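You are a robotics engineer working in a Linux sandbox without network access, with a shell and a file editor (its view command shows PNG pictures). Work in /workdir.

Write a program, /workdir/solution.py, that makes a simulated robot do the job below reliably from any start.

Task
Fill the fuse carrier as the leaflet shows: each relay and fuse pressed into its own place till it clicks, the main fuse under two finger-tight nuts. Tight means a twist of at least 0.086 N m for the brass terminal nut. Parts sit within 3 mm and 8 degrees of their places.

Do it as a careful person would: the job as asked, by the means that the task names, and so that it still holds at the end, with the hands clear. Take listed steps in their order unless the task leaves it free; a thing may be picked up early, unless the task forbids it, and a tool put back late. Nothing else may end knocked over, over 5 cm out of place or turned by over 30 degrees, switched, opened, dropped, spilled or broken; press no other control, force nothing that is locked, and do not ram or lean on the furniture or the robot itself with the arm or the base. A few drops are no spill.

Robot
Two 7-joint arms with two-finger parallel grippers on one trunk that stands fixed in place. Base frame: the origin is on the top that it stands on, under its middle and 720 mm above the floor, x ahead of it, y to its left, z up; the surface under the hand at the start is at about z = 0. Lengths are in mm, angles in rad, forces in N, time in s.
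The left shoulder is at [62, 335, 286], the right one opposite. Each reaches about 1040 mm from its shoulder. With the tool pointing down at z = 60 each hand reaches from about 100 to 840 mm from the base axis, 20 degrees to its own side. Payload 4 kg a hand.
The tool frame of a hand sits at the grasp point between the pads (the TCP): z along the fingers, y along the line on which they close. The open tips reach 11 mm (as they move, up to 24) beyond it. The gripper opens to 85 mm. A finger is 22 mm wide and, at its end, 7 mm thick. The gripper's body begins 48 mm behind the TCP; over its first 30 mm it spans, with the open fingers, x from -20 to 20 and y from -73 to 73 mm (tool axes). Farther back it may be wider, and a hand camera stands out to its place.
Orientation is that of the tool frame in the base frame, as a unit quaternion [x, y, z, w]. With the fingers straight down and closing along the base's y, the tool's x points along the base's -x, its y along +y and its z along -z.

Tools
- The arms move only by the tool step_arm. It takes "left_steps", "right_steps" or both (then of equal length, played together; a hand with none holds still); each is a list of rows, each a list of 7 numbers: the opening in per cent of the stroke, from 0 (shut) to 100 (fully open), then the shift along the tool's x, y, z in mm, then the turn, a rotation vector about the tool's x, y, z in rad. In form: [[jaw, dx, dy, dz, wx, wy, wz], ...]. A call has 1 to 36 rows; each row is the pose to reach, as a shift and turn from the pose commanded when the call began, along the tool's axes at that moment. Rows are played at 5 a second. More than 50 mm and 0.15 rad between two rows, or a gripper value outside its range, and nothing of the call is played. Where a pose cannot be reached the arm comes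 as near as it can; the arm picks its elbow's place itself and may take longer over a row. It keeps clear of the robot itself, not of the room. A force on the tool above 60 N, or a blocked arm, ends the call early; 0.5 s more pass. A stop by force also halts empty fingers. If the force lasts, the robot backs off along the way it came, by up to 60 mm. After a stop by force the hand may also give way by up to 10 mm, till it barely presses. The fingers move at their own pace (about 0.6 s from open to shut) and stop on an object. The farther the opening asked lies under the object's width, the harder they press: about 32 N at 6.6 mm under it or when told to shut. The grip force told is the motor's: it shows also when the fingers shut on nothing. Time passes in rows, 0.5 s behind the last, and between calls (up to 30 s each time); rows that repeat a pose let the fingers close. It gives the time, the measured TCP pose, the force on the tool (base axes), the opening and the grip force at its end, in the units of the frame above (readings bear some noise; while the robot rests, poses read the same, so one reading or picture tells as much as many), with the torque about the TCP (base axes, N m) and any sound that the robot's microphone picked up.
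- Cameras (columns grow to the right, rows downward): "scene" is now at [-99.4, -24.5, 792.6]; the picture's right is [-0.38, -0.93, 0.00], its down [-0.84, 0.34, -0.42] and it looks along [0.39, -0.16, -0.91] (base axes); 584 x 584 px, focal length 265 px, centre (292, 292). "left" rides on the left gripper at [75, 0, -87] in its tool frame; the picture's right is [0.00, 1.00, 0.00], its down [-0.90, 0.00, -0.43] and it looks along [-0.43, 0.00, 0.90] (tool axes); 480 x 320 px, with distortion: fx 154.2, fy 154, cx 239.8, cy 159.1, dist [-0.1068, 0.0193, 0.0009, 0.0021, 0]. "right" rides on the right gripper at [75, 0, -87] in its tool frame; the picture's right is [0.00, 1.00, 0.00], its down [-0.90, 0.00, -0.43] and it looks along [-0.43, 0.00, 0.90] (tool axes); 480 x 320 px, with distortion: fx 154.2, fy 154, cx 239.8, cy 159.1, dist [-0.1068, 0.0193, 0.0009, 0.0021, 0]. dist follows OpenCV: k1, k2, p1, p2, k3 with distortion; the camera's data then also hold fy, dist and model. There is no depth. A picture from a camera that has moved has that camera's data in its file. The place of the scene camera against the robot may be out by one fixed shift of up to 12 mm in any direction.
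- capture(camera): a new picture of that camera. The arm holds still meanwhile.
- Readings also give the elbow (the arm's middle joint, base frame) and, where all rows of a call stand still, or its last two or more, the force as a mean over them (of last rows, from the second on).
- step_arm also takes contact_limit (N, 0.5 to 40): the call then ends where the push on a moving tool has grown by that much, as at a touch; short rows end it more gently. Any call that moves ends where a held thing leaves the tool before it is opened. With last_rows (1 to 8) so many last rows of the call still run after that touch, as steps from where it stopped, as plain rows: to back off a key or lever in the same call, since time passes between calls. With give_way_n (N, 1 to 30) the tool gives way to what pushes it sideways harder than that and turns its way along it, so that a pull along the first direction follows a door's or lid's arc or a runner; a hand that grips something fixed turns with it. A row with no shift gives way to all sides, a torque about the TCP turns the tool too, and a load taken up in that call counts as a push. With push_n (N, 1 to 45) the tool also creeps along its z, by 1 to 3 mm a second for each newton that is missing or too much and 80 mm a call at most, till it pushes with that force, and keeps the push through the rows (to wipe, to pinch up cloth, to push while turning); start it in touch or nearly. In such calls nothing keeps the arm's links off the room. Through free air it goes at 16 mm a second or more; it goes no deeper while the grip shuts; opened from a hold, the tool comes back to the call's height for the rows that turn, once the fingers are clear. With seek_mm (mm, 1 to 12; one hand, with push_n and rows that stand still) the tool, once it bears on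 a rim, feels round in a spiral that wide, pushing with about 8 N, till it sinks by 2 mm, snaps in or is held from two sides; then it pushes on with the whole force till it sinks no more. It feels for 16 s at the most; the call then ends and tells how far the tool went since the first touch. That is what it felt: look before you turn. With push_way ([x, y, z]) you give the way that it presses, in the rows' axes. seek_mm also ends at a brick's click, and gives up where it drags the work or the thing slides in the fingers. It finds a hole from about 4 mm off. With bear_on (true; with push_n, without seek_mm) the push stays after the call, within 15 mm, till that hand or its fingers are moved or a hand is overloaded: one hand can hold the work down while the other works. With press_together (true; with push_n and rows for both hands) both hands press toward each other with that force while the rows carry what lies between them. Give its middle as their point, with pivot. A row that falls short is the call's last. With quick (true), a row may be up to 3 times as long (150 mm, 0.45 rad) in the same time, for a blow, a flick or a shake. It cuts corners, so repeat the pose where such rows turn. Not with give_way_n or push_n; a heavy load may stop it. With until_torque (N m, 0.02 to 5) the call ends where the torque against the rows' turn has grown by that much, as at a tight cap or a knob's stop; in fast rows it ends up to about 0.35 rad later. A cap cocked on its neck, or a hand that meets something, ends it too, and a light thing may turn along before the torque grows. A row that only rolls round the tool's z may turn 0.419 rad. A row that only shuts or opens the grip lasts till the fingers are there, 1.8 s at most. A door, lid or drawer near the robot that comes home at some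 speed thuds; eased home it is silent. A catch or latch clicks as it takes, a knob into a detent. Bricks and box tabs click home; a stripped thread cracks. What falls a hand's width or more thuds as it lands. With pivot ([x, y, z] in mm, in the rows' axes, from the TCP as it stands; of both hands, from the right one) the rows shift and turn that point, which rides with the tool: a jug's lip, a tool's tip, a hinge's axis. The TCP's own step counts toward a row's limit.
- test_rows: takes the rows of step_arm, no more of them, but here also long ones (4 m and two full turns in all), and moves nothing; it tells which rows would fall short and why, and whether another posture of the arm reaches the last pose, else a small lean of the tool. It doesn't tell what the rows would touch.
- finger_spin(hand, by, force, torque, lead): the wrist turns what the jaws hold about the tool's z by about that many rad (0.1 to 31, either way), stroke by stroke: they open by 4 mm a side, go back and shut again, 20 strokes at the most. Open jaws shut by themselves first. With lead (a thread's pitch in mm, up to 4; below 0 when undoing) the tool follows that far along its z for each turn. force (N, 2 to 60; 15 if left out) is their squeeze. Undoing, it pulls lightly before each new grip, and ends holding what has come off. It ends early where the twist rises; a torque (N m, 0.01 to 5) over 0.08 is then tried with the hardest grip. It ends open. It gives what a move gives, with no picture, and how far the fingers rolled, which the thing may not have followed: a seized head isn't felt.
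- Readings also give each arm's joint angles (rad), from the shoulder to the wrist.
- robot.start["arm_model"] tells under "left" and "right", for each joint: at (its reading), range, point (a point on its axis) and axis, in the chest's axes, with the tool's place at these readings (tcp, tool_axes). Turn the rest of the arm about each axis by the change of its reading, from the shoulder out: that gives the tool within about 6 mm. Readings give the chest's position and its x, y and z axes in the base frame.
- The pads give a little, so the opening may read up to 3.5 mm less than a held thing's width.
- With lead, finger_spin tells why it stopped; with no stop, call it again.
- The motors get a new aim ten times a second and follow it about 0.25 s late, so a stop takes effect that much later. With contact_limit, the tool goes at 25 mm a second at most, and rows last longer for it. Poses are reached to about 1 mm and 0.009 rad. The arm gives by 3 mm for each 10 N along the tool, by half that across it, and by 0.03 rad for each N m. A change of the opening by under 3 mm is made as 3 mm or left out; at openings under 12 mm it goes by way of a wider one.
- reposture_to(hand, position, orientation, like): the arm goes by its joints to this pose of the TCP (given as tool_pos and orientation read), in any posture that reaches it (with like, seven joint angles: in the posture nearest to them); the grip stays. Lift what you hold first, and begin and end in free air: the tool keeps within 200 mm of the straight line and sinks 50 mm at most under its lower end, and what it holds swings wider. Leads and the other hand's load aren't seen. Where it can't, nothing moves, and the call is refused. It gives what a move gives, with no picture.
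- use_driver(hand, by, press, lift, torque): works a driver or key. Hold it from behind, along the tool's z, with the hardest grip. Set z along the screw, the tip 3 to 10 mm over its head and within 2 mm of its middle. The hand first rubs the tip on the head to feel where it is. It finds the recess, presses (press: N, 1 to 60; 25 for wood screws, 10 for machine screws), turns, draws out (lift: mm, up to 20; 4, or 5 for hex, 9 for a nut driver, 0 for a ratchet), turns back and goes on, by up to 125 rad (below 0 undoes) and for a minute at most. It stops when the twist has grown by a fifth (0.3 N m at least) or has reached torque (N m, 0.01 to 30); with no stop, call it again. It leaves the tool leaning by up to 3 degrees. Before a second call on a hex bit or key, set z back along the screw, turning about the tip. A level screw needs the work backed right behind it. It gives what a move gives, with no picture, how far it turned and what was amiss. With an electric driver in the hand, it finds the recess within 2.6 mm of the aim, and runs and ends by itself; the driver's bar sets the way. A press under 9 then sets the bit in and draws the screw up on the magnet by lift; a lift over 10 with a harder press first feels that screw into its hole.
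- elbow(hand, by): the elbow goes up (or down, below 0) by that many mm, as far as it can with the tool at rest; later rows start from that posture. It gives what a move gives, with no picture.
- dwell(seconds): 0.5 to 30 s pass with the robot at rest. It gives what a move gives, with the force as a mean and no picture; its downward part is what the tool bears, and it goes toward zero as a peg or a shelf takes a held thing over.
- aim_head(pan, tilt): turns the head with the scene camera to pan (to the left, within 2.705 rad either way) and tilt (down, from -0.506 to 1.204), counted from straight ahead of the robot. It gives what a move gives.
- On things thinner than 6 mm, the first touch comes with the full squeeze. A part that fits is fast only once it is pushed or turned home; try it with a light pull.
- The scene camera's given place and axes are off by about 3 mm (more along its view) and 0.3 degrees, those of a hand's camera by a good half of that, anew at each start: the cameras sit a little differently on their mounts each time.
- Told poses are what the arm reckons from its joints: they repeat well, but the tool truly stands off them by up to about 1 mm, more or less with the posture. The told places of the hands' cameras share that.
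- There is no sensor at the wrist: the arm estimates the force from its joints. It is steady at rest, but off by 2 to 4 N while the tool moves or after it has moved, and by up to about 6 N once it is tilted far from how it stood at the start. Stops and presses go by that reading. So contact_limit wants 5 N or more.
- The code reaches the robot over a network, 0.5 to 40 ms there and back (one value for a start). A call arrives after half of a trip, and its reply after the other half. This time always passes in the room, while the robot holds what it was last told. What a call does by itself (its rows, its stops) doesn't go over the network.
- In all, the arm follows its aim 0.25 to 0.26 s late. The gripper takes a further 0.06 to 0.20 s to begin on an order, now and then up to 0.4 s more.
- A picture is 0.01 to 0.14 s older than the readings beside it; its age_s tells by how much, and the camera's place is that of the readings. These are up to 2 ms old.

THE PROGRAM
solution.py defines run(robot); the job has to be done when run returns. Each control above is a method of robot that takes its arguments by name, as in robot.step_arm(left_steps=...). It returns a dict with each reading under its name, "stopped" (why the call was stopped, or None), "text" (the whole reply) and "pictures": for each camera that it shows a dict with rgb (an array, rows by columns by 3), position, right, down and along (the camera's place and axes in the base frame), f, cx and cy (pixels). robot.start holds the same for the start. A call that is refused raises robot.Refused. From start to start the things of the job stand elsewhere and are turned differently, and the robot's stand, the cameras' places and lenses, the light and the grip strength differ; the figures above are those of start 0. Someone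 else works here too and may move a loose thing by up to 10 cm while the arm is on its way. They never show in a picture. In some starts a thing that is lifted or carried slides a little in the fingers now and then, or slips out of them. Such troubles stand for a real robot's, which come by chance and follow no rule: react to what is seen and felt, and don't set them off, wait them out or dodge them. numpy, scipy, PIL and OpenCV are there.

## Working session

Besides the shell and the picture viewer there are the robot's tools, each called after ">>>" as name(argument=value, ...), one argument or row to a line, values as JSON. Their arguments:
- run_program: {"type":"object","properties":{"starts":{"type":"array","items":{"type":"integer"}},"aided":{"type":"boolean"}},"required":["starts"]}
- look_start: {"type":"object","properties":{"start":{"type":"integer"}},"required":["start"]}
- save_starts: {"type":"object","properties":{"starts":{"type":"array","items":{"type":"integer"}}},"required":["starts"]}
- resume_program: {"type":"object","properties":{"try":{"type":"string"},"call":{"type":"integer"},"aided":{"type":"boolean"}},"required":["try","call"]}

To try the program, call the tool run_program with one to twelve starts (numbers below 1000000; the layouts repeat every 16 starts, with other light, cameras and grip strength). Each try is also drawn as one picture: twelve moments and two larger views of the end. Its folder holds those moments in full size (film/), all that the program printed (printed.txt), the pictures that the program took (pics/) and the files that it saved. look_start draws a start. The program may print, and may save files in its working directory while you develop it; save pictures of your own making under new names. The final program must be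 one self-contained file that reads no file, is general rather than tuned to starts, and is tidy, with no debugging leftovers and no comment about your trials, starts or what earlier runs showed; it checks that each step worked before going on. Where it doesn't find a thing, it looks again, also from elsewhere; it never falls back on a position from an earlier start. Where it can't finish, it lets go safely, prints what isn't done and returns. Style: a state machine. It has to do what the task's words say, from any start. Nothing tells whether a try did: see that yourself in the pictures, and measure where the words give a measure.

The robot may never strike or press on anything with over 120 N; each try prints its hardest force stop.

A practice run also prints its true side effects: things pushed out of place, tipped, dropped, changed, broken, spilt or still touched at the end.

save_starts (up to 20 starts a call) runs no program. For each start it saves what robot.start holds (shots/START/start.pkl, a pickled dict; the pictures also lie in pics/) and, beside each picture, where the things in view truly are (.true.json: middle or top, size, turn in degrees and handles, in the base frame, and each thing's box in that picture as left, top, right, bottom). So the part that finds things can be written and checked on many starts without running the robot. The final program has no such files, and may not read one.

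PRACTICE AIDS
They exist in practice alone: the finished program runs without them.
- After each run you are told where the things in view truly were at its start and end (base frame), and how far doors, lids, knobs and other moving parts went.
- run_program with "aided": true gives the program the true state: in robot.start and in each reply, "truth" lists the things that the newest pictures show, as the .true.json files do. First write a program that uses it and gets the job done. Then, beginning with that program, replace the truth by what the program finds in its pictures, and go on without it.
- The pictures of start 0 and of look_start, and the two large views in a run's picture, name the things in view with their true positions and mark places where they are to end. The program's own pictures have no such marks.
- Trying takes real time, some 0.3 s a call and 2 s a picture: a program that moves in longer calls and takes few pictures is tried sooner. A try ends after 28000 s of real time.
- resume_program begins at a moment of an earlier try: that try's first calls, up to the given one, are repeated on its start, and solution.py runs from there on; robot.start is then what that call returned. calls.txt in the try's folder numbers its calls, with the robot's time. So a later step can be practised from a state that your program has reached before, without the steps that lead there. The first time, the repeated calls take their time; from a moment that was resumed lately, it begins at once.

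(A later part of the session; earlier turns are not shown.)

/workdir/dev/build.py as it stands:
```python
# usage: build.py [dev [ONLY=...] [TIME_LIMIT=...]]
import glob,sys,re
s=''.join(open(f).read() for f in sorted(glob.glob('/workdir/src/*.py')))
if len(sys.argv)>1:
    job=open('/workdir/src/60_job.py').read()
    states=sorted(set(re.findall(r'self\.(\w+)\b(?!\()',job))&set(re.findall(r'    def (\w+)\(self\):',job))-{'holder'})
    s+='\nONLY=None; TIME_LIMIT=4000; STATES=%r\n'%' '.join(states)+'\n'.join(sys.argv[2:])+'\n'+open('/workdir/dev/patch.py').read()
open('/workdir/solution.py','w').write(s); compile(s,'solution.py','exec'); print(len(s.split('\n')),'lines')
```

```bash
cd /workdir; for r in 43 52; do awk '/STATE press_on_top/{p=1} /STATE done|STATE find/{p=0} p' runs/022_start$r/log.txt | grep -E "STATE|push_n|contact" | sed -E "s/stopped in row.*/STOP/; s/[{}']//g; s/ +/ /g" | cut -c1-120 | head -22; done; grep -n "TROUBLE" -B12 runs/022_start52/log.txt | grep -v "repost\|look" | cut -c1-220
```

```text
 150.4 STATE press_on_top step 3 cpu 17
 155.9 #79 step_a r 9 contact_limit: 10 [212.1 52.6 114.1] gap 0.0 F [-0.3 0.1 -0.7] j7 1.34
 158.9 #80 step_a r 14 contact_limit: 6 [212.9 52.6 97. ] gap 0.0 F [ 0.9 -0.1 -0.4] j7 1.32 STOP
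 160.4 #81 step_a r 5 push_n: 14.0 [213.1 53.9 96. ] gap 0.0 F [ 0.6 -1. 13.7] j7 1.31
 161.9 #82 step_a r 5 push_n: 20.0 [212.9 52.5 92. ] gap 0.0 F [ 0.1 -5.5 20.3] j7 1.30 heard: snap
 163.7 #83 step_a r 6 push_n: 4.0 [212.9 52.5 92.1] gap 0.0 F [ 0.8 -3. 4.6] j7 1.30
 320.5 STATE press_on_top step 10 cpu 25
 325.9 #174 step_a r 9 contact_limit: 10 [137.5 56.8 109.6] gap 0.0 F [ 0.7 -2. -1.8] j7 1.13
 328.8 #175 step_a r 14 contact_limit: 6 [137.4 56.9 92.6] gap 0.0 F [ 1.7 -1. -0.2] j7 1.10 STOP
 330.4 #176 step_a r 5 push_n: 14.0 [137.8 57.3 88.1] gap 0.0 F [-1.3 -1.6 9.4] j7 1.09 heard: snap
 332.1 #177 step_a r 6 push_n: 4.0 [137.8 56.9 88.2] gap 0.0 F [-1.4 -0.6 2.5] j7 1.09
 399.2 STATE press_on_top step 11 cpu 28
 405.0 #220 step_a r 9 contact_limit: 10 [137.2 34.6 109.7] gap 0.0 F [ 0.6 0.9 -1.3] j7 1.19
 407.8 #221 step_a r 14 contact_limit: 6 [137.4 34.2 92.7] gap 0.0 F [-0.3 -1.2 1.4] j7 1.16 STOP
 409.3 #222 step_a r 5 push_n: 14.0 [137.4 35.3 91.4] gap 0.0 F [-1.5 -3.2 13.6] j7 1.15
 410.8 #223 step_a r 5 push_n: 20.0 [137.6 35.1 87.2] gap 0.0 F [-0.4 -3.4 20.8] j7 1.14 heard: snap
 412.6 #224 step_a r 6 push_n: 4.0 [137.7 34.6 87.3] gap 0.0 F [-0.4 -1.4 4.3] j7 1.15
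 118.7 STATE press_on_top step 3 cpu 8
 124.2 #61 step_a l 9 contact_limit: 10 [ 312.4 -197.5 113.6] gap 0.0 F [ 0.9 1.5 -1.1] j7 1.49
 127.1 #62 step_a l 14 contact_limit: 6 [ 313. -198.4 97.7] gap 0.0 F [0.1 1.4 0.1] j7 1.48 STOP
 128.6 #63 step_a l 5 push_n: 14.0 [ 312.6 -200.4 96.2] gap 0.0 F [ 0.7 2.3 13.8] j7 1.48
 130.1 #64 step_a l 5 push_n: 20.0 [ 312.8 -199.5 92.8] gap 0.0 F [-0.5 4.2 15.4] j7 1.48 heard: snap
 131.8 #65 step_a l 6 push_n: 4.0 [ 312.8 -199.3 92.8] gap 0.0 F [1.1 0.8 2.7] j7 1.48
 197.7 STATE press_on_top step 7 cpu 13
 202.9 #105 step_a r 9 contact_limit: 10 [ 317.6 -154.7 100.9] gap 0.0 F [ 0.1 1.4 -0.8] j7 0.52
 205.6 #106 step_a r 14 contact_limit: 6 [ 317.7 -154.6 84.4] gap 0.0 F [-0.4 1.2 0.7] j7 0.47 STOP
 207.2 #107 step_a r 5 push_n: 14.0 [ 319. -154.6 83. ] gap 0.0 F [-0.3 -0.3 13.5] j7 0.46
 208.7 #108 step_a r 5 push_n: 20.0 [ 319.1 -154.4 81.9] gap 0.0 F [-1. -0.6 19.1] j7 0.46
 210.2 #109 step_a r 5 push_n: 26.0 [ 318.3 -154.9 77.7] gap 0.0 F [-3.9 -1.8 25.6] j7 0.45 heard: snap
 211.9 #110 step_a r 6 push_n: 4.0 [ 317.9 -155. 78.2] gap 0.0 F [-1.4 0.6 4.2] j7 0.45
 343.8 STATE press_on_top step 10 cpu 23
 349.1 #183 step_a l 9 contact_limit: 10 [ 237.4 -192.4 109.6] gap 0.0 F [-0.2 1.1 -1.8] j7 1.45
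 352.1 #184 step_a l 14 contact_limit: 6 [ 237.5 -193.3 92.5] gap 0.0 F [1. 1.3 0.2] j7 1.44 STOP
 353.6 #185 step_a l 5 push_n: 14.0 [ 237.5 -195.1 91.3] gap 0.0 F [-0.2 2.3 13.5] j7 1.43
 355.1 #186 step_a l 5 push_n: 20.0 [ 237.2 -193.8 87.1] gap 0.0 F [-0.9 4.4 20.1] j7 1.43 heard: snap
 356.9 #187 step_a l 6 push_n: 4.0 [ 237.3 -193.3 87.2] gap 0.0 F [0.1 1.4 3.7] j7 1.43
 476.9 STATE press_on_top step 11 cpu 31
 482.4 #250 step_a l 9 contact_limit: 10 [ 237.8 -215.6 108.8] gap 0.0 F [ 0.5 1.4 -0.3] j7 0.59
 485.4 #251 step_a l 13 contact_limit: 6 [ 237.1 -217. 92.3] gap 0.0 F [-1.3 3. -1.2] j7 0.60 STOP
180- 225.3     #117 step_a l 9  [ 220.2 -242.8  122.8] gap 85.3 F [ 0.   0.1 -1.7] j7 1.71
182- 225.3   examine green blade fuse [ 187.9 -314.4    4.5] -> green blade fuse m0.92 at [ 188.5 -312.     8.6] z[-0.26, -0.96, 0.11] | blue blade fuse err [ 32.5 -58.    3.6] yaw 124.0 tilt 90 WRONG
183- 225.3 STATE pick  step 10  cpu 16
184- 228.5     #119 step_a l 2  [ 220.3 -242.8  122.7] gap 50.4 F [-0.1  0.1 -1.7] j7 1.71
188- 245.1     #123 step_a l 13 {'contact_limit': 8} [ 182.7 -312.3   27.3] gap 50.4 F [ 0.1  0.5 -1.2] j7 -1.18
189- 246.4     #124 step_a l 3  [ 182.7 -312.5   27.8] gap 22.8 F [0.  0.6 0. ] j7 -1.18
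190- 247.7     #125 step_a l 2  [ 182.7 -312.5   27.7] gap 50.4 F [ 0.  1. -1.] j7 -1.18
191: 247.7 TROUBLE the fingers shut at 23 mm, not at 36
```

```bash
cd /workdir; python3 dev/build.py dev TIME_LIMIT=3600; rm -rf tmp/src_023; cp -r src tmp/src_023
```

```text
2661 lines
```

>>> run_program(
  starts=[51,58,59,61,62,63,64,65,66,68,69,70],
  aided=true,
)

```text
start 51: the program ran to its end; ended at 2249 s after 1203 calls; force stops 1, the hardest at 60 N; side effects: none; picture: runs/023_start51/film.png
truly, at the start (base frame, mm): main fuse middle [412.0, 28.0, 7.0], turned -144.0 degrees; brass terminal nut middle [275.0, 323.0, 6.0], turned 141.0 degrees; brass terminal nut middle [199.0, 420.0, 6.0], turned -133.0 degrees; black relay middle [403.0, 227.0, 14.0], turned -138.0 degrees; grey relay middle [465.0, 374.0, 14.0], turned -140.0 degrees; black relay middle [353.0, 428.0, 14.0], turned 123.0 degrees; blue relay middle [466.0, 445.0, 14.0], turned -50.0 degrees; pink cartridge fuse middle [181.0, 317.0, 6.0], turned 69.0 degrees; green cartridge fuse middle [152.0, 377.0, 6.0], turned 36.0 degrees; yellow cartridge fuse middle [170.0, 212.0, 6.0], turned -35.0 degrees; green blade fuse middle [128.0, -30.0, 5.0], turned 168.0 degrees; yellow blade fuse middle [223.0, -278.0, 5.0], turned 104.0 degrees; red blade fuse middle [154.0, 67.0, 5.0], turned -115.0 degrees; orange blade fuse middle [393.0, -44.0, 5.0], turned 76.0 degrees; yellow blade fuse middle [91.0, -169.0, 5.0], turned 164.0 degrees; blue blade fuse middle [396.0, -107.0, 5.0], turned 167.0 degrees
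truly, at the end (base frame, mm): main fuse middle [272.0, 19.0, 50.0], turned 90.0 degrees; brass terminal nut middle [299.0, 19.0, 55.0], turned 127.0 degrees; brass terminal nut middle [248.0, 19.0, 55.0], turned 13.0 degrees; black relay middle [314.0, 202.0, 51.0], turned -90.0 degrees; grey relay middle [313.0, 157.0, 50.0], turned -90.0 degrees; black relay middle [313.0, 112.0, 50.0], turned -90.0 degrees; blue relay middle [313.0, 67.0, 50.0], turned -90.0 degrees; pink cartridge fuse middle [318.0, 245.0, 41.0], turned 90.0 degrees; green cartridge fuse middle [273.0, 245.0, 41.0], turned -90.0 degrees; yellow cartridge fuse middle [228.0, 245.0, 42.0], turned 90.0 degrees; green blade fuse middle [238.0, 69.0, 46.0], turned -90.0 degrees; yellow blade fuse middle [223.0, -278.0, 5.0], turned 104.0 degrees; red blade fuse middle [238.0, 161.0, 46.0], turned -90.0 degrees; orange blade fuse middle [238.0, 138.0, 46.0], turned -90.0 degrees; yellow blade fuse middle [238.0, 115.0, 46.0], turned -90.0 degrees; blue blade fuse middle [238.0, 92.0, 46.0], turned -90.0 degrees
 ended 121 mm from its aim: stopped (right hand): the arm was blocked (forearm on something outside); the commanded pose is now the measured one
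green blade fuse for (-35, 81): the right arm ended 129 mm from its aim: stopped (right hand): the arm was blocked (forearm on something outside); the commanded pose is now the measured one
yellow blade fuse for (-35, 58): the right arm ended 274 mm from its aim: stopped (right hand): the arm was blocked; the commanded pose is now the measured one
yellow blade fuse for (-35, 58): the right arm ended 293 mm from its aim: stopped (right hand): the arm was blocked (forearm on something outside); the commanded pose is now the measured one
yellow blade fuse for (-35, 58): the right arm ended 110 mm from its aim: stopped (right hand): the arm was blocked; the commanded pose is now the measured one
yellow blade fuse for (-35, 58): the right arm ended 236 mm from its aim: stopped (right hand): the arm was blocked; the commanded pose is now the measured one
yellow blade fuse for (-35, 58): the right arm ended 195 mm from its aim: stopped (right hand): the arm was blocked; the commanded pose is now the measured one
yellow blade fuse for (-35, 58): the right arm ended 197 mm from its aim: stopped (right hand): the arm was blocked; the commanded pose is now the measured one
yellow blade fuse for (-35, 58): the right arm ended 117 mm from its aim: stopped (right hand): the arm was blocked (forearm on something outside); the commanded pose is now the measured one
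yellow blade fuse for (-35, 58): the right arm ended 105 mm from its aim: stopped (right hand): the arm was blocked; the commanded pose is now the measured one
yellow blade fuse for (-35, 58): the right arm ended 163 mm from its aim: stopped (right hand): the arm was blocked; the commanded pose is now the measured one
yellow blade fuse for (-35, 58): the right arm ended 169 mm from its aim: stopped (right hand): the arm was blocked; the commanded pose is now the measured one
yellow blade fuse for (-35, 58): the right arm ended 185 mm from its aim: stopped (right hand): the arm was blocked; the commanded pose is now the measured one
yellow blade fuse for (-35, 58): the right arm ended 123 mm from its aim: stopped (right hand): the arm was blocked (forearm on something outside); the commanded pose is now the measured one
yellow blade fuse for (-35, 58): the right arm ended 47 mm from its aim: None
Not done: green blade fuse for (-35, 81); yellow blade fuse for (-35, 58)

start 58: the program ran to its end; ended at 1593 s after 879 calls; force stops 0; side effects: none; picture: runs/023_start58/film.png
truly, at the start (base frame, mm): main fuse middle [6.0, -96.0, 7.0], turned 147.0 degrees; brass terminal nut middle [153.0, 266.0, 6.0], turned 54.0 degrees; brass terminal nut middle [331.0, 464.0, 6.0], turned 36.0 degrees; black relay middle [198.0, 409.0, 14.0], turned -98.0 degrees; grey relay middle [94.0, 195.0, 14.0], turned 115.0 degrees; black relay middle [345.0, 345.0, 14.0], turned 93.0 degrees; blue relay middle [257.0, 345.0, 14.0], turned 58.0 degrees; pink cartridge fuse middle [299.0, 587.0, 6.0], turned 56.0 degrees; green cartridge fuse middle [456.0, 214.0, 6.0], turned 93.0 degrees; yellow cartridge fuse middle [374.0, 393.0, 6.0], turned -4.0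 degrees; green blade fuse middle [93.0, 112.0, 5.0], turned -16.0 degrees; yellow blade fuse middle [446.0, 130.0, 5.0], turned -5.0 degrees; red blade fuse middle [373.0, -137.0, 5.0], turned -92.0 degrees; orange blade fuse middle [376.0, -77.0, 5.0], turned -42.0 degrees; yellow blade fuse middle [405.0, -197.0, 5.0], turned -148.0 degrees; blue blade fuse middle [80.0, -227.0, 5.0], turned -72.0 degrees
truly, at the end (base frame, mm): main fuse middle [272.0, 18.0, 50.0], turned 90.0 degrees; brass terminal nut middle [248.0, 19.0, 55.0], turned 128.0 degrees; brass terminal nut middle [299.0, 19.0, 55.0], turned -180.0 degrees; black relay middle [313.0, 202.0, 50.0], turned -90.0 degrees; grey relay middle [312.0, 157.0, 50.0], turned -90.0 degrees; black relay middle [313.0, 112.0, 50.0], turned -90.0 degrees; blue relay middle [313.0, 67.0, 50.0], turned -90.0 degrees; pink cartridge fuse middle [318.0, 245.0, 41.0], turned -90.0 degrees; green cartridge fuse middle [273.0, 245.0, 41.0], turned -90.0 degrees; yellow cartridge fuse middle [228.0, 245.0, 41.0], turned -90.0 degrees; green blade fuse middle [237.0, 69.0, 46.0], turned -90.0 degrees; yellow blade fuse middle [239.0, 115.0, 46.0], turned -90.0 degrees; red blade fuse middle [239.0, 161.0, 47.0], turned -90.0 degrees; orange blade fuse middle [239.0, 138.0, 46.0], turned -90.0 degrees; yellow blade fuse middle [239.0, 184.0, 46.0], turned -90.0 degrees; blue blade fuse middle [239.0, 92.0, 46.0], turned -90.0 degrees
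The carrier is filled.

start 59: the program ran to its end; ended at 2640 s after 1447 calls; force stops 1, the hardest at 60 N; side effects: none; picture: runs/023_start59/film.png
truly, at the start (base frame, mm): main fuse middle [294.0, -391.0, 7.0], turned -166.0 degrees; brass terminal nut middle [332.0, -108.0, 6.0], turned -121.0 degrees; brass terminal nut middle [308.0, 151.0, 6.0], turned 148.0 degrees; black relay middle [320.0, 29.0, 14.0], turned -93.0 degrees; grey relay middle [37.0, 184.0, 14.0], turned 178.0 degrees; black relay middle [1.0, 258.0, 14.0], turned -141.0 degrees; blue relay middle [258.0, 151.0, 14.0], turned 18.0 degrees; pink cartridge fuse middle [376.0, -12.0, 6.0], turned 98.0 degrees; green cartridge fuse middle [202.0, 175.0, 6.0], turned 47.0 degrees; yellow cartridge fuse middle [336.0, 281.0, 6.0], turned -123.0 degrees; green blade fuse middle [448.0, -234.0, 5.0], turned 50.0 degrees; yellow blade fuse middle [272.0, -273.0, 5.0], turned -131.0 degrees; red blade fuse middle [54.0, 78.0, 5.0], turned 112.0 degrees; yellow blade fuse middle [278.0, -198.0, 5.0], turned 43.0 degrees; blue blade fuse middle [188.0, -199.0, 5.0], turned 175.0 degrees; green blade fuse middle [-7.0, -174.0, 5.0], turned -160.0 degrees
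truly, at the end (base frame, mm): main fuse middle [172.0, -131.0, 50.0], turned 90.0 degrees; brass terminal nut middle [147.0, -131.0, 55.0], turned 160.0 degrees; brass terminal nut middle [198.0, -131.0, 55.0], turned 39.0 degrees; black relay middle [213.0, 52.0, 50.0], turned -91.0 degrees; grey relay middle [213.0, 7.0, 50.0], turned -90.0 degrees; black relay middle [213.0, -38.0, 50.0], turned -90.0 degrees; blue relay middle [213.0, -83.0, 50.0], turned -90.0 degrees; pink cartridge fuse middle [218.0, 95.0, 41.0], turned -90.0 degrees; green cartridge fuse middle [173.0, 95.0, 41.0], turned -90.0 degrees; yellow cartridge fuse middle [128.0, 95.0, 41.0], turned -90.0 degrees; green blade fuse middle [138.0, -81.0, 46.0], turned -90.0 degrees; yellow blade fuse middle [138.0, -35.0, 48.0], turned -90.0 degrees; red blade fuse middle [138.0, 11.0, 46.0], turned -90.0 degrees; orange blade fuse middle [137.0, -12.0, 46.0], turned -90.0 degrees; yellow blade fuse middle [137.0, 34.0, 46.0], turned -90.0 degrees; blue blade fuse middle [139.0, -58.0, 46.0], turned -90.0 degrees
yellow blade fuse for (-35, 58): the yellow blade fuse has left the fingers
yellow blade fuse for (-35, 58): the yellow blade fuse has left the fingers
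yellow blade fuse for (-35, 58): the left hand ended 9 mm from its aim: None
yellow blade fuse for (-35, 58): the left hand ended 9 mm from its aim: None
yellow blade fuse for (-35, 58): the yellow blade fuse has left the fingers
yellow blade fuse for (-35, 58): the right hand ended 11 mm from its aim: None
yellow blade fuse for (-35, 58): the right hand ended 10 mm from its aim: None
yellow blade fuse for (-35, 58): the left hand ended 11 mm from its aim: None
yellow blade fuse for (-35, 58): the left hand ended 9 mm from its aim: None
yellow blade fuse for (-35, 58): the left hand ended 11 mm from its aim: None
yellow blade fuse for (-35, 58): the left hand ended 9 mm from its aim: None
yellow blade fuse for (-35, 58): the right hand ended 12 mm from its aim: None
yellow blade fuse for (-35, 58): the right hand ended 10 mm from its aim: None
blue blade fuse for (-35, -34): the fingers shut at 23 mm, not at 36
yellow blade fuse for (-35, 58): no click, -3 mm over the seat
yellow blade fuse for (-35, 58): the yellow blade fuse has left the fingers
yellow blade fuse for (-35, 58): the yellow blade fuse has left the fingers
The carrier is filled.

start 61: the program ran to its end; ended at 1534 s after 859 calls; force stops 0; side effects: none; picture: runs/023_start61/film.png
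truly, at the start (base frame, mm): main fuse middle [470.0, -236.0, 7.0], turned -59.0 degrees; brass terminal nut middle [313.0, 317.0, 6.0], turned -145.0 degrees; brass terminal nut middle [431.0, 126.0, 6.0], turned 3.0 degrees; black relay middle [138.0, 152.0, 14.0], turned -43.0 degrees; grey relay middle [268.0, 446.0, 14.0], turned -157.0 degrees; black relay middle [370.0, 165.0, 14.0], turned 48.0 degrees; blue relay middle [192.0, 413.0, 14.0], turned 178.0 degrees; pink cartridge fuse middle [445.0, 374.0, 6.0], turned 81.0 degrees; green cartridge fuse middle [350.0, 388.0, 6.0], turned -23.0 degrees; yellow cartridge fuse middle [250.0, 245.0, 6.0], turned 4.0 degrees; green blade fuse middle [105.0, -225.0, 5.0], turned -111.0 degrees; yellow blade fuse middle [143.0, -8.0, 5.0], turned 154.0 degrees; red blade fuse middle [139.0, -165.0, 5.0], turned 85.0 degrees; orange blade fuse middle [387.0, -75.0, 5.0], turned 111.0 degrees; yellow blade fuse middle [391.0, -180.0, 5.0], turned -167.0 degrees; blue blade fuse middle [370.0, -329.0, 5.0], turned 139.0 degrees
truly, at the end (base frame, mm): main fuse middle [272.0, -81.0, 50.0], turned -90.0 degrees; brass terminal nut middle [247.0, -81.0, 55.0], turned -170.0 degrees; brass terminal nut middle [298.0, -81.0, 55.0], turned -101.0 degrees; black relay middle [313.0, 102.0, 50.0], turned -90.0 degrees; grey relay middle [314.0, 57.0, 50.0], turned -90.0 degrees; black relay middle [313.0, 12.0, 50.0], turned -90.0 degrees; blue relay middle [313.0, -32.0, 50.0], turned -90.0 degrees; green cartridge fuse middle [273.0, 145.0, 41.0], turned -91.0 degrees; yellow cartridge fuse middle [228.0, 145.0, 41.0], turned -90.0 degrees; green blade fuse middle [238.0, -31.0, 46.0], turned -90.0 degrees;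 yellow blade fuse middle [238.0, 15.0, 46.0], turned -90.0 degrees; red blade fuse middle [238.0, 61.0, 46.0], turned -90.0 degrees; orange blade fuse middle [239.0, 38.0, 46.0], turned -90.0 degrees; yellow blade fuse middle [238.0, 84.0, 47.0], turned -90.0 degrees; blue blade fuse middle [238.0, -8.0, 47.0], turned -90.0 degrees; green blade fuse middle [239.0, 107.0, 46.0], turned -90.0 degrees
The carrier is filled.

start 62: the program ran to its end; ended at 1622 s after 895 calls; force stops 0; side effects: none; picture: runs/023_start62/film.png
truly, at the start (base frame, mm): main fuse middle [410.0, -308.0, 7.0], turned -94.0 degrees; brass terminal nut middle [175.0, -197.0, 6.0], turned -3.0 degrees; brass terminal nut middle [374.0, 344.0, 6.0], turned -53.0 degrees; black relay middle [448.0, 38.0, 14.0], turned 136.0 degrees; grey relay middle [156.0, 155.0, 14.0], turned 134.0 degrees; black relay middle [411.0, -46.0, 14.0], turned -77.0 degrees; blue relay middle [320.0, 157.0, 14.0], turned 104.0 degrees; pink cartridge fuse middle [150.0, -114.0, 6.0], turned 61.0 degrees; green cartridge fuse middle [478.0, 203.0, 6.0], turned -21.0 degrees; yellow cartridge fuse middle [148.0, 289.0, 6.0], turned 39.0 degrees; green blade fuse middle [419.0, -229.0, 5.0], turned 23.0 degrees; yellow blade fuse middle [97.0, -84.0, 5.0], turned 52.0 degrees; red blade fuse middle [115.0, -235.0, 5.0], turned 124.0 degrees; orange blade fuse middle [377.0, -161.0, 5.0], turned 5.0 degrees; yellow blade fuse middle [356.0, -469.0, 5.0], turned 79.0 degrees; blue blade fuse middle [453.0, -137.0, 5.0], turned 2.0 degrees
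truly, at the end (base frame, mm): main fuse middle [272.0, -181.0, 50.0], turned -91.0 degrees; brass terminal nut middle [247.0, -181.0, 55.0], turned -140.0 degrees; black relay middle [313.0, -88.0, 50.0], turned -90.0 degrees; grey relay middle [313.0, -43.0, 50.0], turned -90.0 degrees; black relay middle [313.0, 2.0, 50.0], turned -90.0 degrees; blue relay middle [313.0, -133.0, 50.0], turned -90.0 degrees; pink cartridge fuse middle [318.0, 45.0, 41.0], turned -90.0 degrees; green cartridge fuse middle [273.0, 45.0, 41.0], turned -90.0 degrees; yellow cartridge fuse middle [228.0, 45.0, 41.0], turned -90.0 degrees; green blade fuse middle [239.0, 7.0, 46.0], turned -90.0 degrees; yellow blade fuse middle [238.0, -16.0, 46.0], turned -90.0 degrees; red blade fuse middle [237.0, -39.0, 46.0], turned -90.0 degrees; orange blade fuse middle [239.0, -62.0, 46.0], turned -90.0 degrees; yellow blade fuse middle [239.0, -85.0, 47.0], turned -90.0 degrees; blue blade fuse middle [239.0, -108.0, 46.0], turned -90.0 degrees; green blade fuse middle [239.0, -131.0, 46.0], turned -90.0 degrees
The carrier is filled.

start 63: the program ran to its end; ended at 1765 s after 955 calls; force stops 0; side effects: none; picture: runs/023_start63/film.png
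truly, at the start (base frame, mm): main fuse middle [508.0, -366.0, 7.0], turned -159.0 degrees; black relay middle [230.0, 139.0, 14.0], turned -27.0 degrees; grey relay middle [312.0, 148.0, 14.0], turned -135.0 degrees; black relay middle [470.0, 259.0, 14.0], turned 24.0 degrees; blue relay middle [368.0, 337.0, 14.0], turned -155.0 degrees; pink cartridge fuse middle [374.0, 41.0, 6.0], turned -33.0 degrees; green cartridge fuse middle [169.0, 27.0, 6.0], turned 17.0 degrees; yellow cartridge fuse middle [179.0, 385.0, 6.0], turned 67.0 degrees; yellow blade fuse middle [215.0, -248.0, 5.0], turned -173.0 degrees; red blade fuse middle [411.0, -322.0, 5.0], turned 143.0 degrees; orange blade fuse middle [313.0, -231.0, 11.0], turned -106.0 degrees; yellow blade fuse middle [269.0, -240.0, 6.0], turned -92.0 degrees; blue blade fuse middle [133.0, -156.0, 5.0], turned -13.0 degrees; green blade fuse middle [406.0, -172.0, 5.0], turned 58.0 degrees; leaflet middle [580.0, -91.0, 133.0], turned -86.0 degrees
truly, at the end (base frame, mm): main fuse middle [272.0, -181.0, 50.0], turned 90.0 degrees; brass terminal nut middle [298.0, -181.0, 55.0], turned 73.0 degrees; brass terminal nut middle [247.0, -181.0, 55.0], turned -33.0 degrees; black relay middle [313.0, 2.0, 50.0], turned -90.0 degrees; grey relay middle [313.0, -43.0, 50.0], turned -90.0 degrees; black relay middle [313.0, -88.0, 50.0], turned -90.0 degrees; blue relay middle [313.0, -133.0, 50.0], turned -90.0 degrees; pink cartridge fuse middle [318.0, 45.0, 41.0], turned -90.0 degrees; green cartridge fuse middle [273.0, 45.0, 41.0], turned -90.0 degrees; yellow cartridge fuse middle [228.0, 45.0, 41.0], turned -90.0 degrees; green blade fuse middle [239.0, -131.0, 46.0], turned -90.0 degrees; yellow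 blade fuse middle [239.0, -85.0, 46.0], turned 90.0 degrees; red blade fuse middle [238.0, -39.0, 46.0], turned -90.0 degrees; orange blade fuse middle [238.0, -62.0, 46.0], turned -90.0 degrees; yellow blade fuse middle [239.0, -16.0, 46.0], turned -90.0 degrees; blue blade fuse middle [239.0, -108.0, 46.0], turned -90.0 degrees
yellow blade fuse for (-35, -11): the fingers shut at 0 mm, not at 23
yellow blade fuse for (-35, -11): the fingers shut at 3 mm, not at 36
yellow blade fuse for (-35, -11): the fingers shut at 21 mm, not at 34
The carrier is filled.

start 64: the program ran to its end; ended at 1665 s after 931 calls; force stops 0; side effects: none; picture: runs/023_start64/film.png
truly, at the start (base frame, mm): main fuse middle [441.0, -341.0, 7.0], turned 94.0 degrees; brass terminal nut middle [426.0, -29.0, 6.0], turned 173.0 degrees; brass terminal nut middle [441.0, 125.0, 6.0], turned -128.0 degrees; black relay middle [366.0, 37.0, 14.0], turned 63.0 degrees; grey relay middle [218.0, 204.0, 14.0], turned -123.0 degrees; black relay middle [166.0, 69.0, 14.0], turned -154.0 degrees; blue relay middle [362.0, 165.0, 14.0], turned 109.0 degrees; pink cartridge fuse middle [269.0, 61.0, 6.0], turned -125.0 degrees; green cartridge fuse middle [280.0, 138.0, 6.0], turned 177.0 degrees; yellow cartridge fuse middle [96.0, -30.0, 6.0], turned -159.0 degrees; yellow blade fuse middle [372.0, -82.0, 5.0], turned -89.0 degrees; red blade fuse middle [108.0, -83.0, 5.0], turned 40.0 degrees; orange blade fuse middle [353.0, -427.0, 5.0], turned 11.0 degrees; yellow blade fuse middle [131.0, -618.0, 5.0], turned -96.0 degrees; blue blade fuse middle [160.0, -177.0, 5.0], turned -143.0 degrees; green blade fuse middle [426.0, -269.0, 5.0], turned -16.0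 degrees
truly, at the end (base frame, mm): main fuse middle [274.0, -282.0, 50.0], turned 90.0 degrees; brass terminal nut middle [247.0, -281.0, 55.0], turned -21.0 degrees; brass terminal nut middle [298.0, -281.0, 55.0], turned -142.0 degrees; black relay middle [313.0, -98.0, 50.0], turned -90.0 degrees; grey relay middle [313.0, -143.0, 50.0], turned -90.0 degrees; black relay middle [313.0, -188.0, 50.0], turned -90.0 degrees; blue relay middle [313.0, -233.0, 50.0], turned -90.0 degrees; pink cartridge fuse middle [318.0, -55.0, 41.0], turned -90.0 degrees; green cartridge fuse middle [273.0, -55.0, 41.0], turned -90.0 degrees; yellow cartridge fuse middle [228.0, -55.0, 41.0], turned -90.0 degrees; green blade fuse middle [239.0, -231.0, 46.0], turned -90.0 degrees; yellow blade fuse middle [239.0, -116.0, 46.0], turned 90.0 degrees; red blade fuse middle [238.0, -139.0, 47.0], turned -90.0 degrees; orange blade fuse middle [239.0, -162.0, 46.0], turned -90.0 degrees; yellow blade fuse middle [239.0, -185.0, 46.0], turned -90.0 degrees; blue blade fuse middle [238.0, -208.0, 46.0], turned -90.0 degrees
brass nut for (25, -108): the fingers end 14 mm short of the part: stopped in row 11 (right hand): the force on the tool changed by as much as was asked; the commanded pose now lies on the row's line, as far along as the tool got
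The carrier is filled.

start 65: the program ran to its end; ended at 1686 s after 927 calls; force stops 0; side effects: none; picture: runs/023_start65/film.png
truly, at the start (base frame, mm): main fuse middle [389.0, -37.0, 7.0], turned 142.0 degrees; brass terminal nut middle [364.0, 96.0, 6.0], turned -164.0 degrees; black relay middle [357.0, 205.0, 14.0], turned 163.0 degrees; grey relay middle [270.0, 307.0, 14.0], turned 4.0 degrees; black relay middle [213.0, 465.0, 14.0], turned -53.0 degrees; blue relay middle [401.0, 312.0, 14.0], turned 78.0 degrees; pink cartridge fuse middle [86.0, 126.0, 6.0], turned 132.0 degrees; green cartridge fuse middle [227.0, 367.0, 6.0], turned -143.0 degrees; yellow cartridge fuse middle [314.0, 363.0, 6.0], turned -177.0 degrees; green blade fuse middle [35.0, -230.0, 5.0], turned 130.0 degrees; yellow blade fuse middle [390.0, 35.0, 5.0], turned 128.0 degrees; red blade fuse middle [139.0, 83.0, 8.0], turned 169.0 degrees; orange blade fuse middle [116.0, -11.0, 5.0], turned -10.0 degrees; yellow blade fuse middle [61.0, -67.0, 5.0], turned -25.0 degrees; blue blade fuse middle [351.0, -226.0, 5.0], turned 31.0 degrees; green blade fuse middle [172.0, -79.0, 11.0], turned -74.0 degrees
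truly, at the end (base frame, mm): main fuse middle [223.0, -31.0, 50.0], turned 90.0 degrees; brass terminal nut middle [197.0, -31.0, 55.0], turned -105.0 degrees; brass terminal nut middle [248.0, -31.0, 55.0], turned 58.0 degrees; black relay middle [263.0, 152.0, 50.0], turned -90.0 degrees; grey relay middle [263.0, 107.0, 50.0], turned -90.0 degrees; black relay middle [263.0, 62.0, 50.0], turned -90.0 degrees; blue relay middle [263.0, 17.0, 50.0], turned -90.0 degrees; pink cartridge fuse middle [268.0, 195.0, 41.0], turned -90.0 degrees; green cartridge fuse middle [223.0, 195.0, 41.0], turned -90.0 degrees; yellow cartridge fuse middle [178.0, 195.0, 41.0], turned -90.0 degrees; green blade fuse middle [189.0, 157.0, 47.0], turned -90.0 degrees; yellow blade fuse middle [189.0, 134.0, 46.0], turned -90.0 degrees; red blade fuse middle [189.0, 111.0, 46.0], turned -90.0 degrees; orange blade fuse middle [189.0, 88.0, 47.0], turned -90.0 degrees; yellow blade fuse middle [188.0, 65.0, 47.0], turned -90.0 degrees; blue blade fuse middle [189.0, 42.0, 46.0], turned -90.0 degrees
The carrier is filled.

start 66: the program ran to its end; ended at 1749 s after 973 calls; force stops 0; side effects: none; picture: runs/023_start66/film.png
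truly, at the start (base frame, mm): main fuse middle [373.0, -285.0, 7.0], turned -52.0 degrees; brass terminal nut middle [389.0, 37.0, 6.0], turned -2.0 degrees; black relay middle [221.0, 221.0, 14.0], turned -37.0 degrees; grey relay middle [88.0, 45.0, 14.0], turned 70.0 degrees; black relay middle [233.0, 126.0, 14.0], turned -159.0 degrees; blue relay middle [448.0, -58.0, 14.0], turned -66.0 degrees; pink cartridge fuse middle [38.0, 106.0, 6.0], turned -90.0 degrees; green cartridge fuse middle [146.0, 2.0, 6.0], turned -177.0 degrees; yellow cartridge fuse middle [532.0, 117.0, 6.0], turned -43.0 degrees; green blade fuse middle [171.0, -90.0, 5.0], turned -129.0 degrees; yellow blade fuse middle [453.0, -172.0, 5.0], turned -6.0 degrees; red blade fuse middle [21.0, -181.0, 5.0], turned -66.0 degrees; orange blade fuse middle [372.0, -138.0, 5.0], turned 117.0 degrees; yellow blade fuse middle [135.0, -206.0, 5.0], turned -129.0 degrees; blue blade fuse middle [266.0, -474.0, 5.0], turned -90.0 degrees; green blade fuse middle [323.0, -493.0, 5.0], turned -4.0 degrees
truly, at the end (base frame, mm): main fuse middle [274.0, -182.0, 50.0], turned -90.0 degrees; brass terminal nut middle [298.0, -181.0, 55.0], turned -151.0 degrees; brass terminal nut middle [247.0, -181.0, 55.0], turned -127.0 degrees; black relay middle [313.0, 2.0, 50.0], turned -90.0 degrees; grey relay middle [313.0, -43.0, 50.0], turned -90.0 degrees; black relay middle [313.0, -88.0, 50.0], turned -90.0 degrees; blue relay middle [313.0, -133.0, 50.0], turned -90.0 degrees; pink cartridge fuse middle [318.0, 45.0, 41.0], turned -90.0 degrees; green cartridge fuse middle [273.0, 45.0, 41.0], turned -90.0 degrees; yellow cartridge fuse middle [228.0, 45.0, 41.0], turned -90.0 degrees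; green blade fuse middle [239.0, 7.0, 46.0], turned -90.0 degrees; yellow blade fuse middle [239.0, -16.0, 46.0], turned -90.0 degrees; red blade fuse middle [238.0, -39.0, 46.0], turned -90.0 degrees; orange blade fuse middle [239.0, -62.0, 46.0], turned -90.0 degrees; yellow blade fuse middle [238.0, -85.0, 47.0], turned -90.0 degrees; blue blade fuse middle [239.0, -108.0, 46.0], turned -90.0 degrees
orange blade fuse for (-35, 12): there is no room to take it
orange blade fuse for (-35, 12): the fingers shut at 0 mm, not at 21
orange blade fuse for (-35, 12): the fingers shut at 0 mm, not at 17
The carrier is filled.

start 68: the program ran to its end; ended at 1766 s after 939 calls; force stops 0; side effects: none; picture: runs/023_start68/film.png
truly, at the start (base frame, mm): main fuse middle [37.0, -626.0, 7.0], turned -54.0 degrees; brass terminal nut middle [389.0, 41.0, 6.0], turned 98.0 degrees; brass terminal nut middle [392.0, -184.0, 6.0], turned -5.0 degrees; black relay middle [77.0, 49.0, 14.0], turned -142.0 degrees; grey relay middle [304.0, -53.0, 14.0], turned -145.0 degrees; black relay middle [316.0, 66.0, 14.0], turned -89.0 degrees; blue relay middle [204.0, -15.0, 14.0], turned -13.0 degrees; pink cartridge fuse middle [100.0, -157.0, 6.0], turned 176.0 degrees; green cartridge fuse middle [48.0, -248.0, 6.0], turned -56.0 degrees; yellow cartridge fuse middle [387.0, -136.0, 6.0], turned -158.0 degrees; green blade fuse middle [146.0, -651.0, 5.0], turned 92.0 degrees; red blade fuse middle [414.0, -498.0, 5.0], turned -48.0 degrees; orange blade fuse middle [339.0, -686.0, 5.0], turned 111.0 degrees; yellow blade fuse middle [368.0, -430.0, 5.0], turned 24.0 degrees; blue blade fuse middle [156.0, -254.0, 5.0], turned 124.0 degrees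; green blade fuse middle [189.0, -312.0, 8.0], turned 165.0 degrees
truly, at the end (base frame, mm): main fuse middle [273.0, -382.0, 50.0], turned -90.0 degrees; brass terminal nut middle [298.0, -381.0, 55.0], turned 161.0 degrees; brass terminal nut middle [248.0, -381.0, 55.0], turned -16.0 degrees; black relay middle [313.0, -288.0, 50.0], turned -90.0 degrees; grey relay middle [313.0, -243.0, 50.0], turned -90.0 degrees; black relay middle [313.0, -198.0, 50.0], turned -90.0 degrees; blue relay middle [313.0, -333.0, 50.0], turned -90.0 degrees; pink cartridge fuse middle [318.0, -155.0, 41.0], turned -90.0 degrees; green cartridge fuse middle [273.0, -155.0, 41.0], turned -90.0 degrees; yellow cartridge fuse middle [228.0, -155.0, 41.0], turned -90.0 degrees; green blade fuse middle [238.0, -193.0, 46.0], turned -90.0 degrees; yellow blade fuse middle [239.0, -285.0, 46.0], turned -90.0 degrees; red blade fuse middle [239.0, -239.0, 46.0], turned -90.0 degrees; orange blade fuse middle [239.0, -262.0, 46.0], turned -90.0 degrees; yellow blade fuse middle [238.0, -216.0, 46.0], turned -90.0 degrees; blue blade fuse middle [239.0, -308.0, 46.0], turned -90.0 degrees
The carrier is filled.

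start 69: the program ran to its end; ended at 1860 s after 999 calls; force stops 0; side effects: none; picture: runs/023_start69/film.png
truly, at the start (base frame, mm): main fuse middle [385.0, -556.0, 7.0], turned -130.0 degrees; brass terminal nut middle [331.0, 55.0, 6.0], turned 136.0 degrees; black relay middle [391.0, 169.0, 14.0], turned 43.0 degrees; grey relay middle [363.0, -155.0, 14.0], turned 107.0 degrees; black relay middle [80.0, 97.0, 14.0], turned 38.0 degrees; blue relay middle [266.0, 87.0, 14.0], turned -79.0 degrees; pink cartridge fuse middle [255.0, -43.0, 6.0], turned -30.0 degrees; green cartridge fuse middle [158.0, -135.0, 6.0], turned -38.0 degrees; yellow cartridge fuse middle [346.0, -8.0, 6.0], turned 162.0 degrees; yellow blade fuse middle [197.0, -430.0, 9.0], turned -155.0 degrees; red blade fuse middle [422.0, -178.0, 5.0], turned -57.0 degrees; orange blade fuse middle [426.0, -382.0, 5.0], turned -79.0 degrees; green blade fuse middle [442.0, -485.0, 5.0], turned 126.0 degrees; leaflet middle [605.0, -283.0, 133.0], turned -84.0 degrees
truly, at the end (base frame, mm): main fuse middle [272.0, -381.0, 50.0], turned 89.0 degrees; brass terminal nut middle [247.0, -381.0, 55.0], turned 116.0 degrees; brass terminal nut middle [298.0, -381.0, 55.0], turned -96.0 degrees; black relay middle [313.0, -198.0, 50.0], turned -90.0 degrees; grey relay middle [313.0, -243.0, 50.0], turned -90.0 degrees; black relay middle [313.0, -288.0, 50.0], turned -90.0 degrees; blue relay middle [313.0, -333.0, 50.0], turned -90.0 degrees; pink cartridge fuse middle [318.0, -155.0, 41.0], turned -90.0 degrees; green cartridge fuse middle [273.0, -155.0, 41.0], turned -91.0 degrees; yellow cartridge fuse middle [228.0, -155.0, 41.0], turned -90.0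 degrees; green blade fuse middle [238.0, -331.0, 47.0], turned -90.0 degrees; yellow blade fuse middle [238.0, -285.0, 47.0], turned -90.0 degrees; red blade fuse middle [238.0, -239.0, 46.0], turned -90.0 degrees; orange blade fuse middle [239.0, -262.0, 46.0], turned -90.0 degrees; yellow blade fuse middle [238.0, -216.0, 47.0], turned -90.0 degrees; blue blade fuse middle [239.0, -308.0, 47.0], turned -90.0 degrees
The carrier is filled.

start 70: the program ran to its end; ended at 3608 s after 1981 calls; force stops 0; side effects: none; picture: runs/023_start70/film.png
truly, at the start (base frame, mm): main fuse middle [419.0, -213.0, 7.0], turned 174.0 degrees; brass terminal nut middle [317.0, 316.0, 6.0], turned -163.0 degrees; black relay middle [199.0, 198.0, 14.0], turned 97.0 degrees; grey relay middle [457.0, 7.0, 14.0], turned -140.0 degrees; black relay middle [133.0, 10.0, 14.0], turned 170.0 degrees; blue relay middle [292.0, 253.0, 14.0], turned 72.0 degrees; pink cartridge fuse middle [350.0, 178.0, 6.0], turned -131.0 degrees; green cartridge fuse middle [153.0, 57.0, 6.0], turned -86.0 degrees; yellow cartridge fuse middle [185.0, -90.0, 6.0], turned -171.0 degrees; green blade fuse middle [433.0, -338.0, 5.0], turned 168.0 degrees; yellow blade fuse middle [414.0, -423.0, 5.0], turned 2.0 degrees; red blade fuse middle [368.0, -155.0, 5.0], turned -113.0 degrees; orange blade fuse middle [270.0, -238.0, 6.0], turned -90.0 degrees; yellow blade fuse middle [351.0, -227.0, 10.0], turned -37.0 degrees; blue blade fuse middle [13.0, -219.0, 5.0], turned -148.0 degrees; green blade fuse middle [137.0, -97.0, 5.0], turned -103.0 degrees
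truly, at the end (base frame, mm): main fuse middle [273.0, -182.0, 50.0], turned 90.0 degrees; brass terminal nut middle [299.0, -181.0, 55.0], turned 70.0 degrees; black relay middle [313.0, 2.0, 50.0], turned -90.0 degrees; grey relay middle [289.0, 180.0, 19.0], turned 0.0 degrees; black relay middle [313.0, -88.0, 50.0], turned -90.0 degrees; blue relay middle [313.0, -133.0, 50.0], turned -90.0 degrees; pink cartridge fuse middle [318.0, 45.0, 41.0], turned -90.0 degrees; green cartridge fuse middle [273.0, 45.0, 41.0], turned -90.0 degrees; yellow cartridge fuse middle [228.0, 45.0, 41.0], turned -90.0 degrees; green blade fuse middle [238.0, -131.0, 47.0], turned -90.0 degrees; yellow blade fuse middle [239.0, -16.0, 46.0], turned -90.0 degrees; red blade fuse middle [239.0, -39.0, 46.0], turned -90.0 degrees; orange blade fuse middle [238.0, -62.0, 47.0], turned -90.0 degrees; yellow blade fuse middle [239.0, -85.0, 46.0], turned -90.0 degrees; blue blade fuse middle [239.0, -108.0, 46.0], turned -90.0 degrees; green blade fuse middle [239.0, 7.0, 46.0], turned -90.0 degrees
brass nut for (25, -108): the fingers shut at 0 mm, not at 14
grey relay for (40, 31): the left arm ended 22 mm from its aim: None
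black relay for (40, -14): the fingers shut at 35 mm, not at 28
black relay for (40, -14): no click, 1 mm over the seat
black relay for (40, -14): no click, 0 mm over the seat
black relay for (40, -14): no click, -1 mm over the seat
black relay for (40, -14): no click, -1 mm over the seat
black relay for (40, -14): the fingers shut at 0 mm, not at 28
yellow blade fuse for (-35, -11): no click, 7 mm over the seat
yellow blade fuse for (-35, -11): no click, -11 mm over the seat
grey relay for (40, 31): no click, 13 mm over the seat
grey relay for (40, 31): no click, 12 mm over the seat
Not done: grey relay for (40, 31)
```

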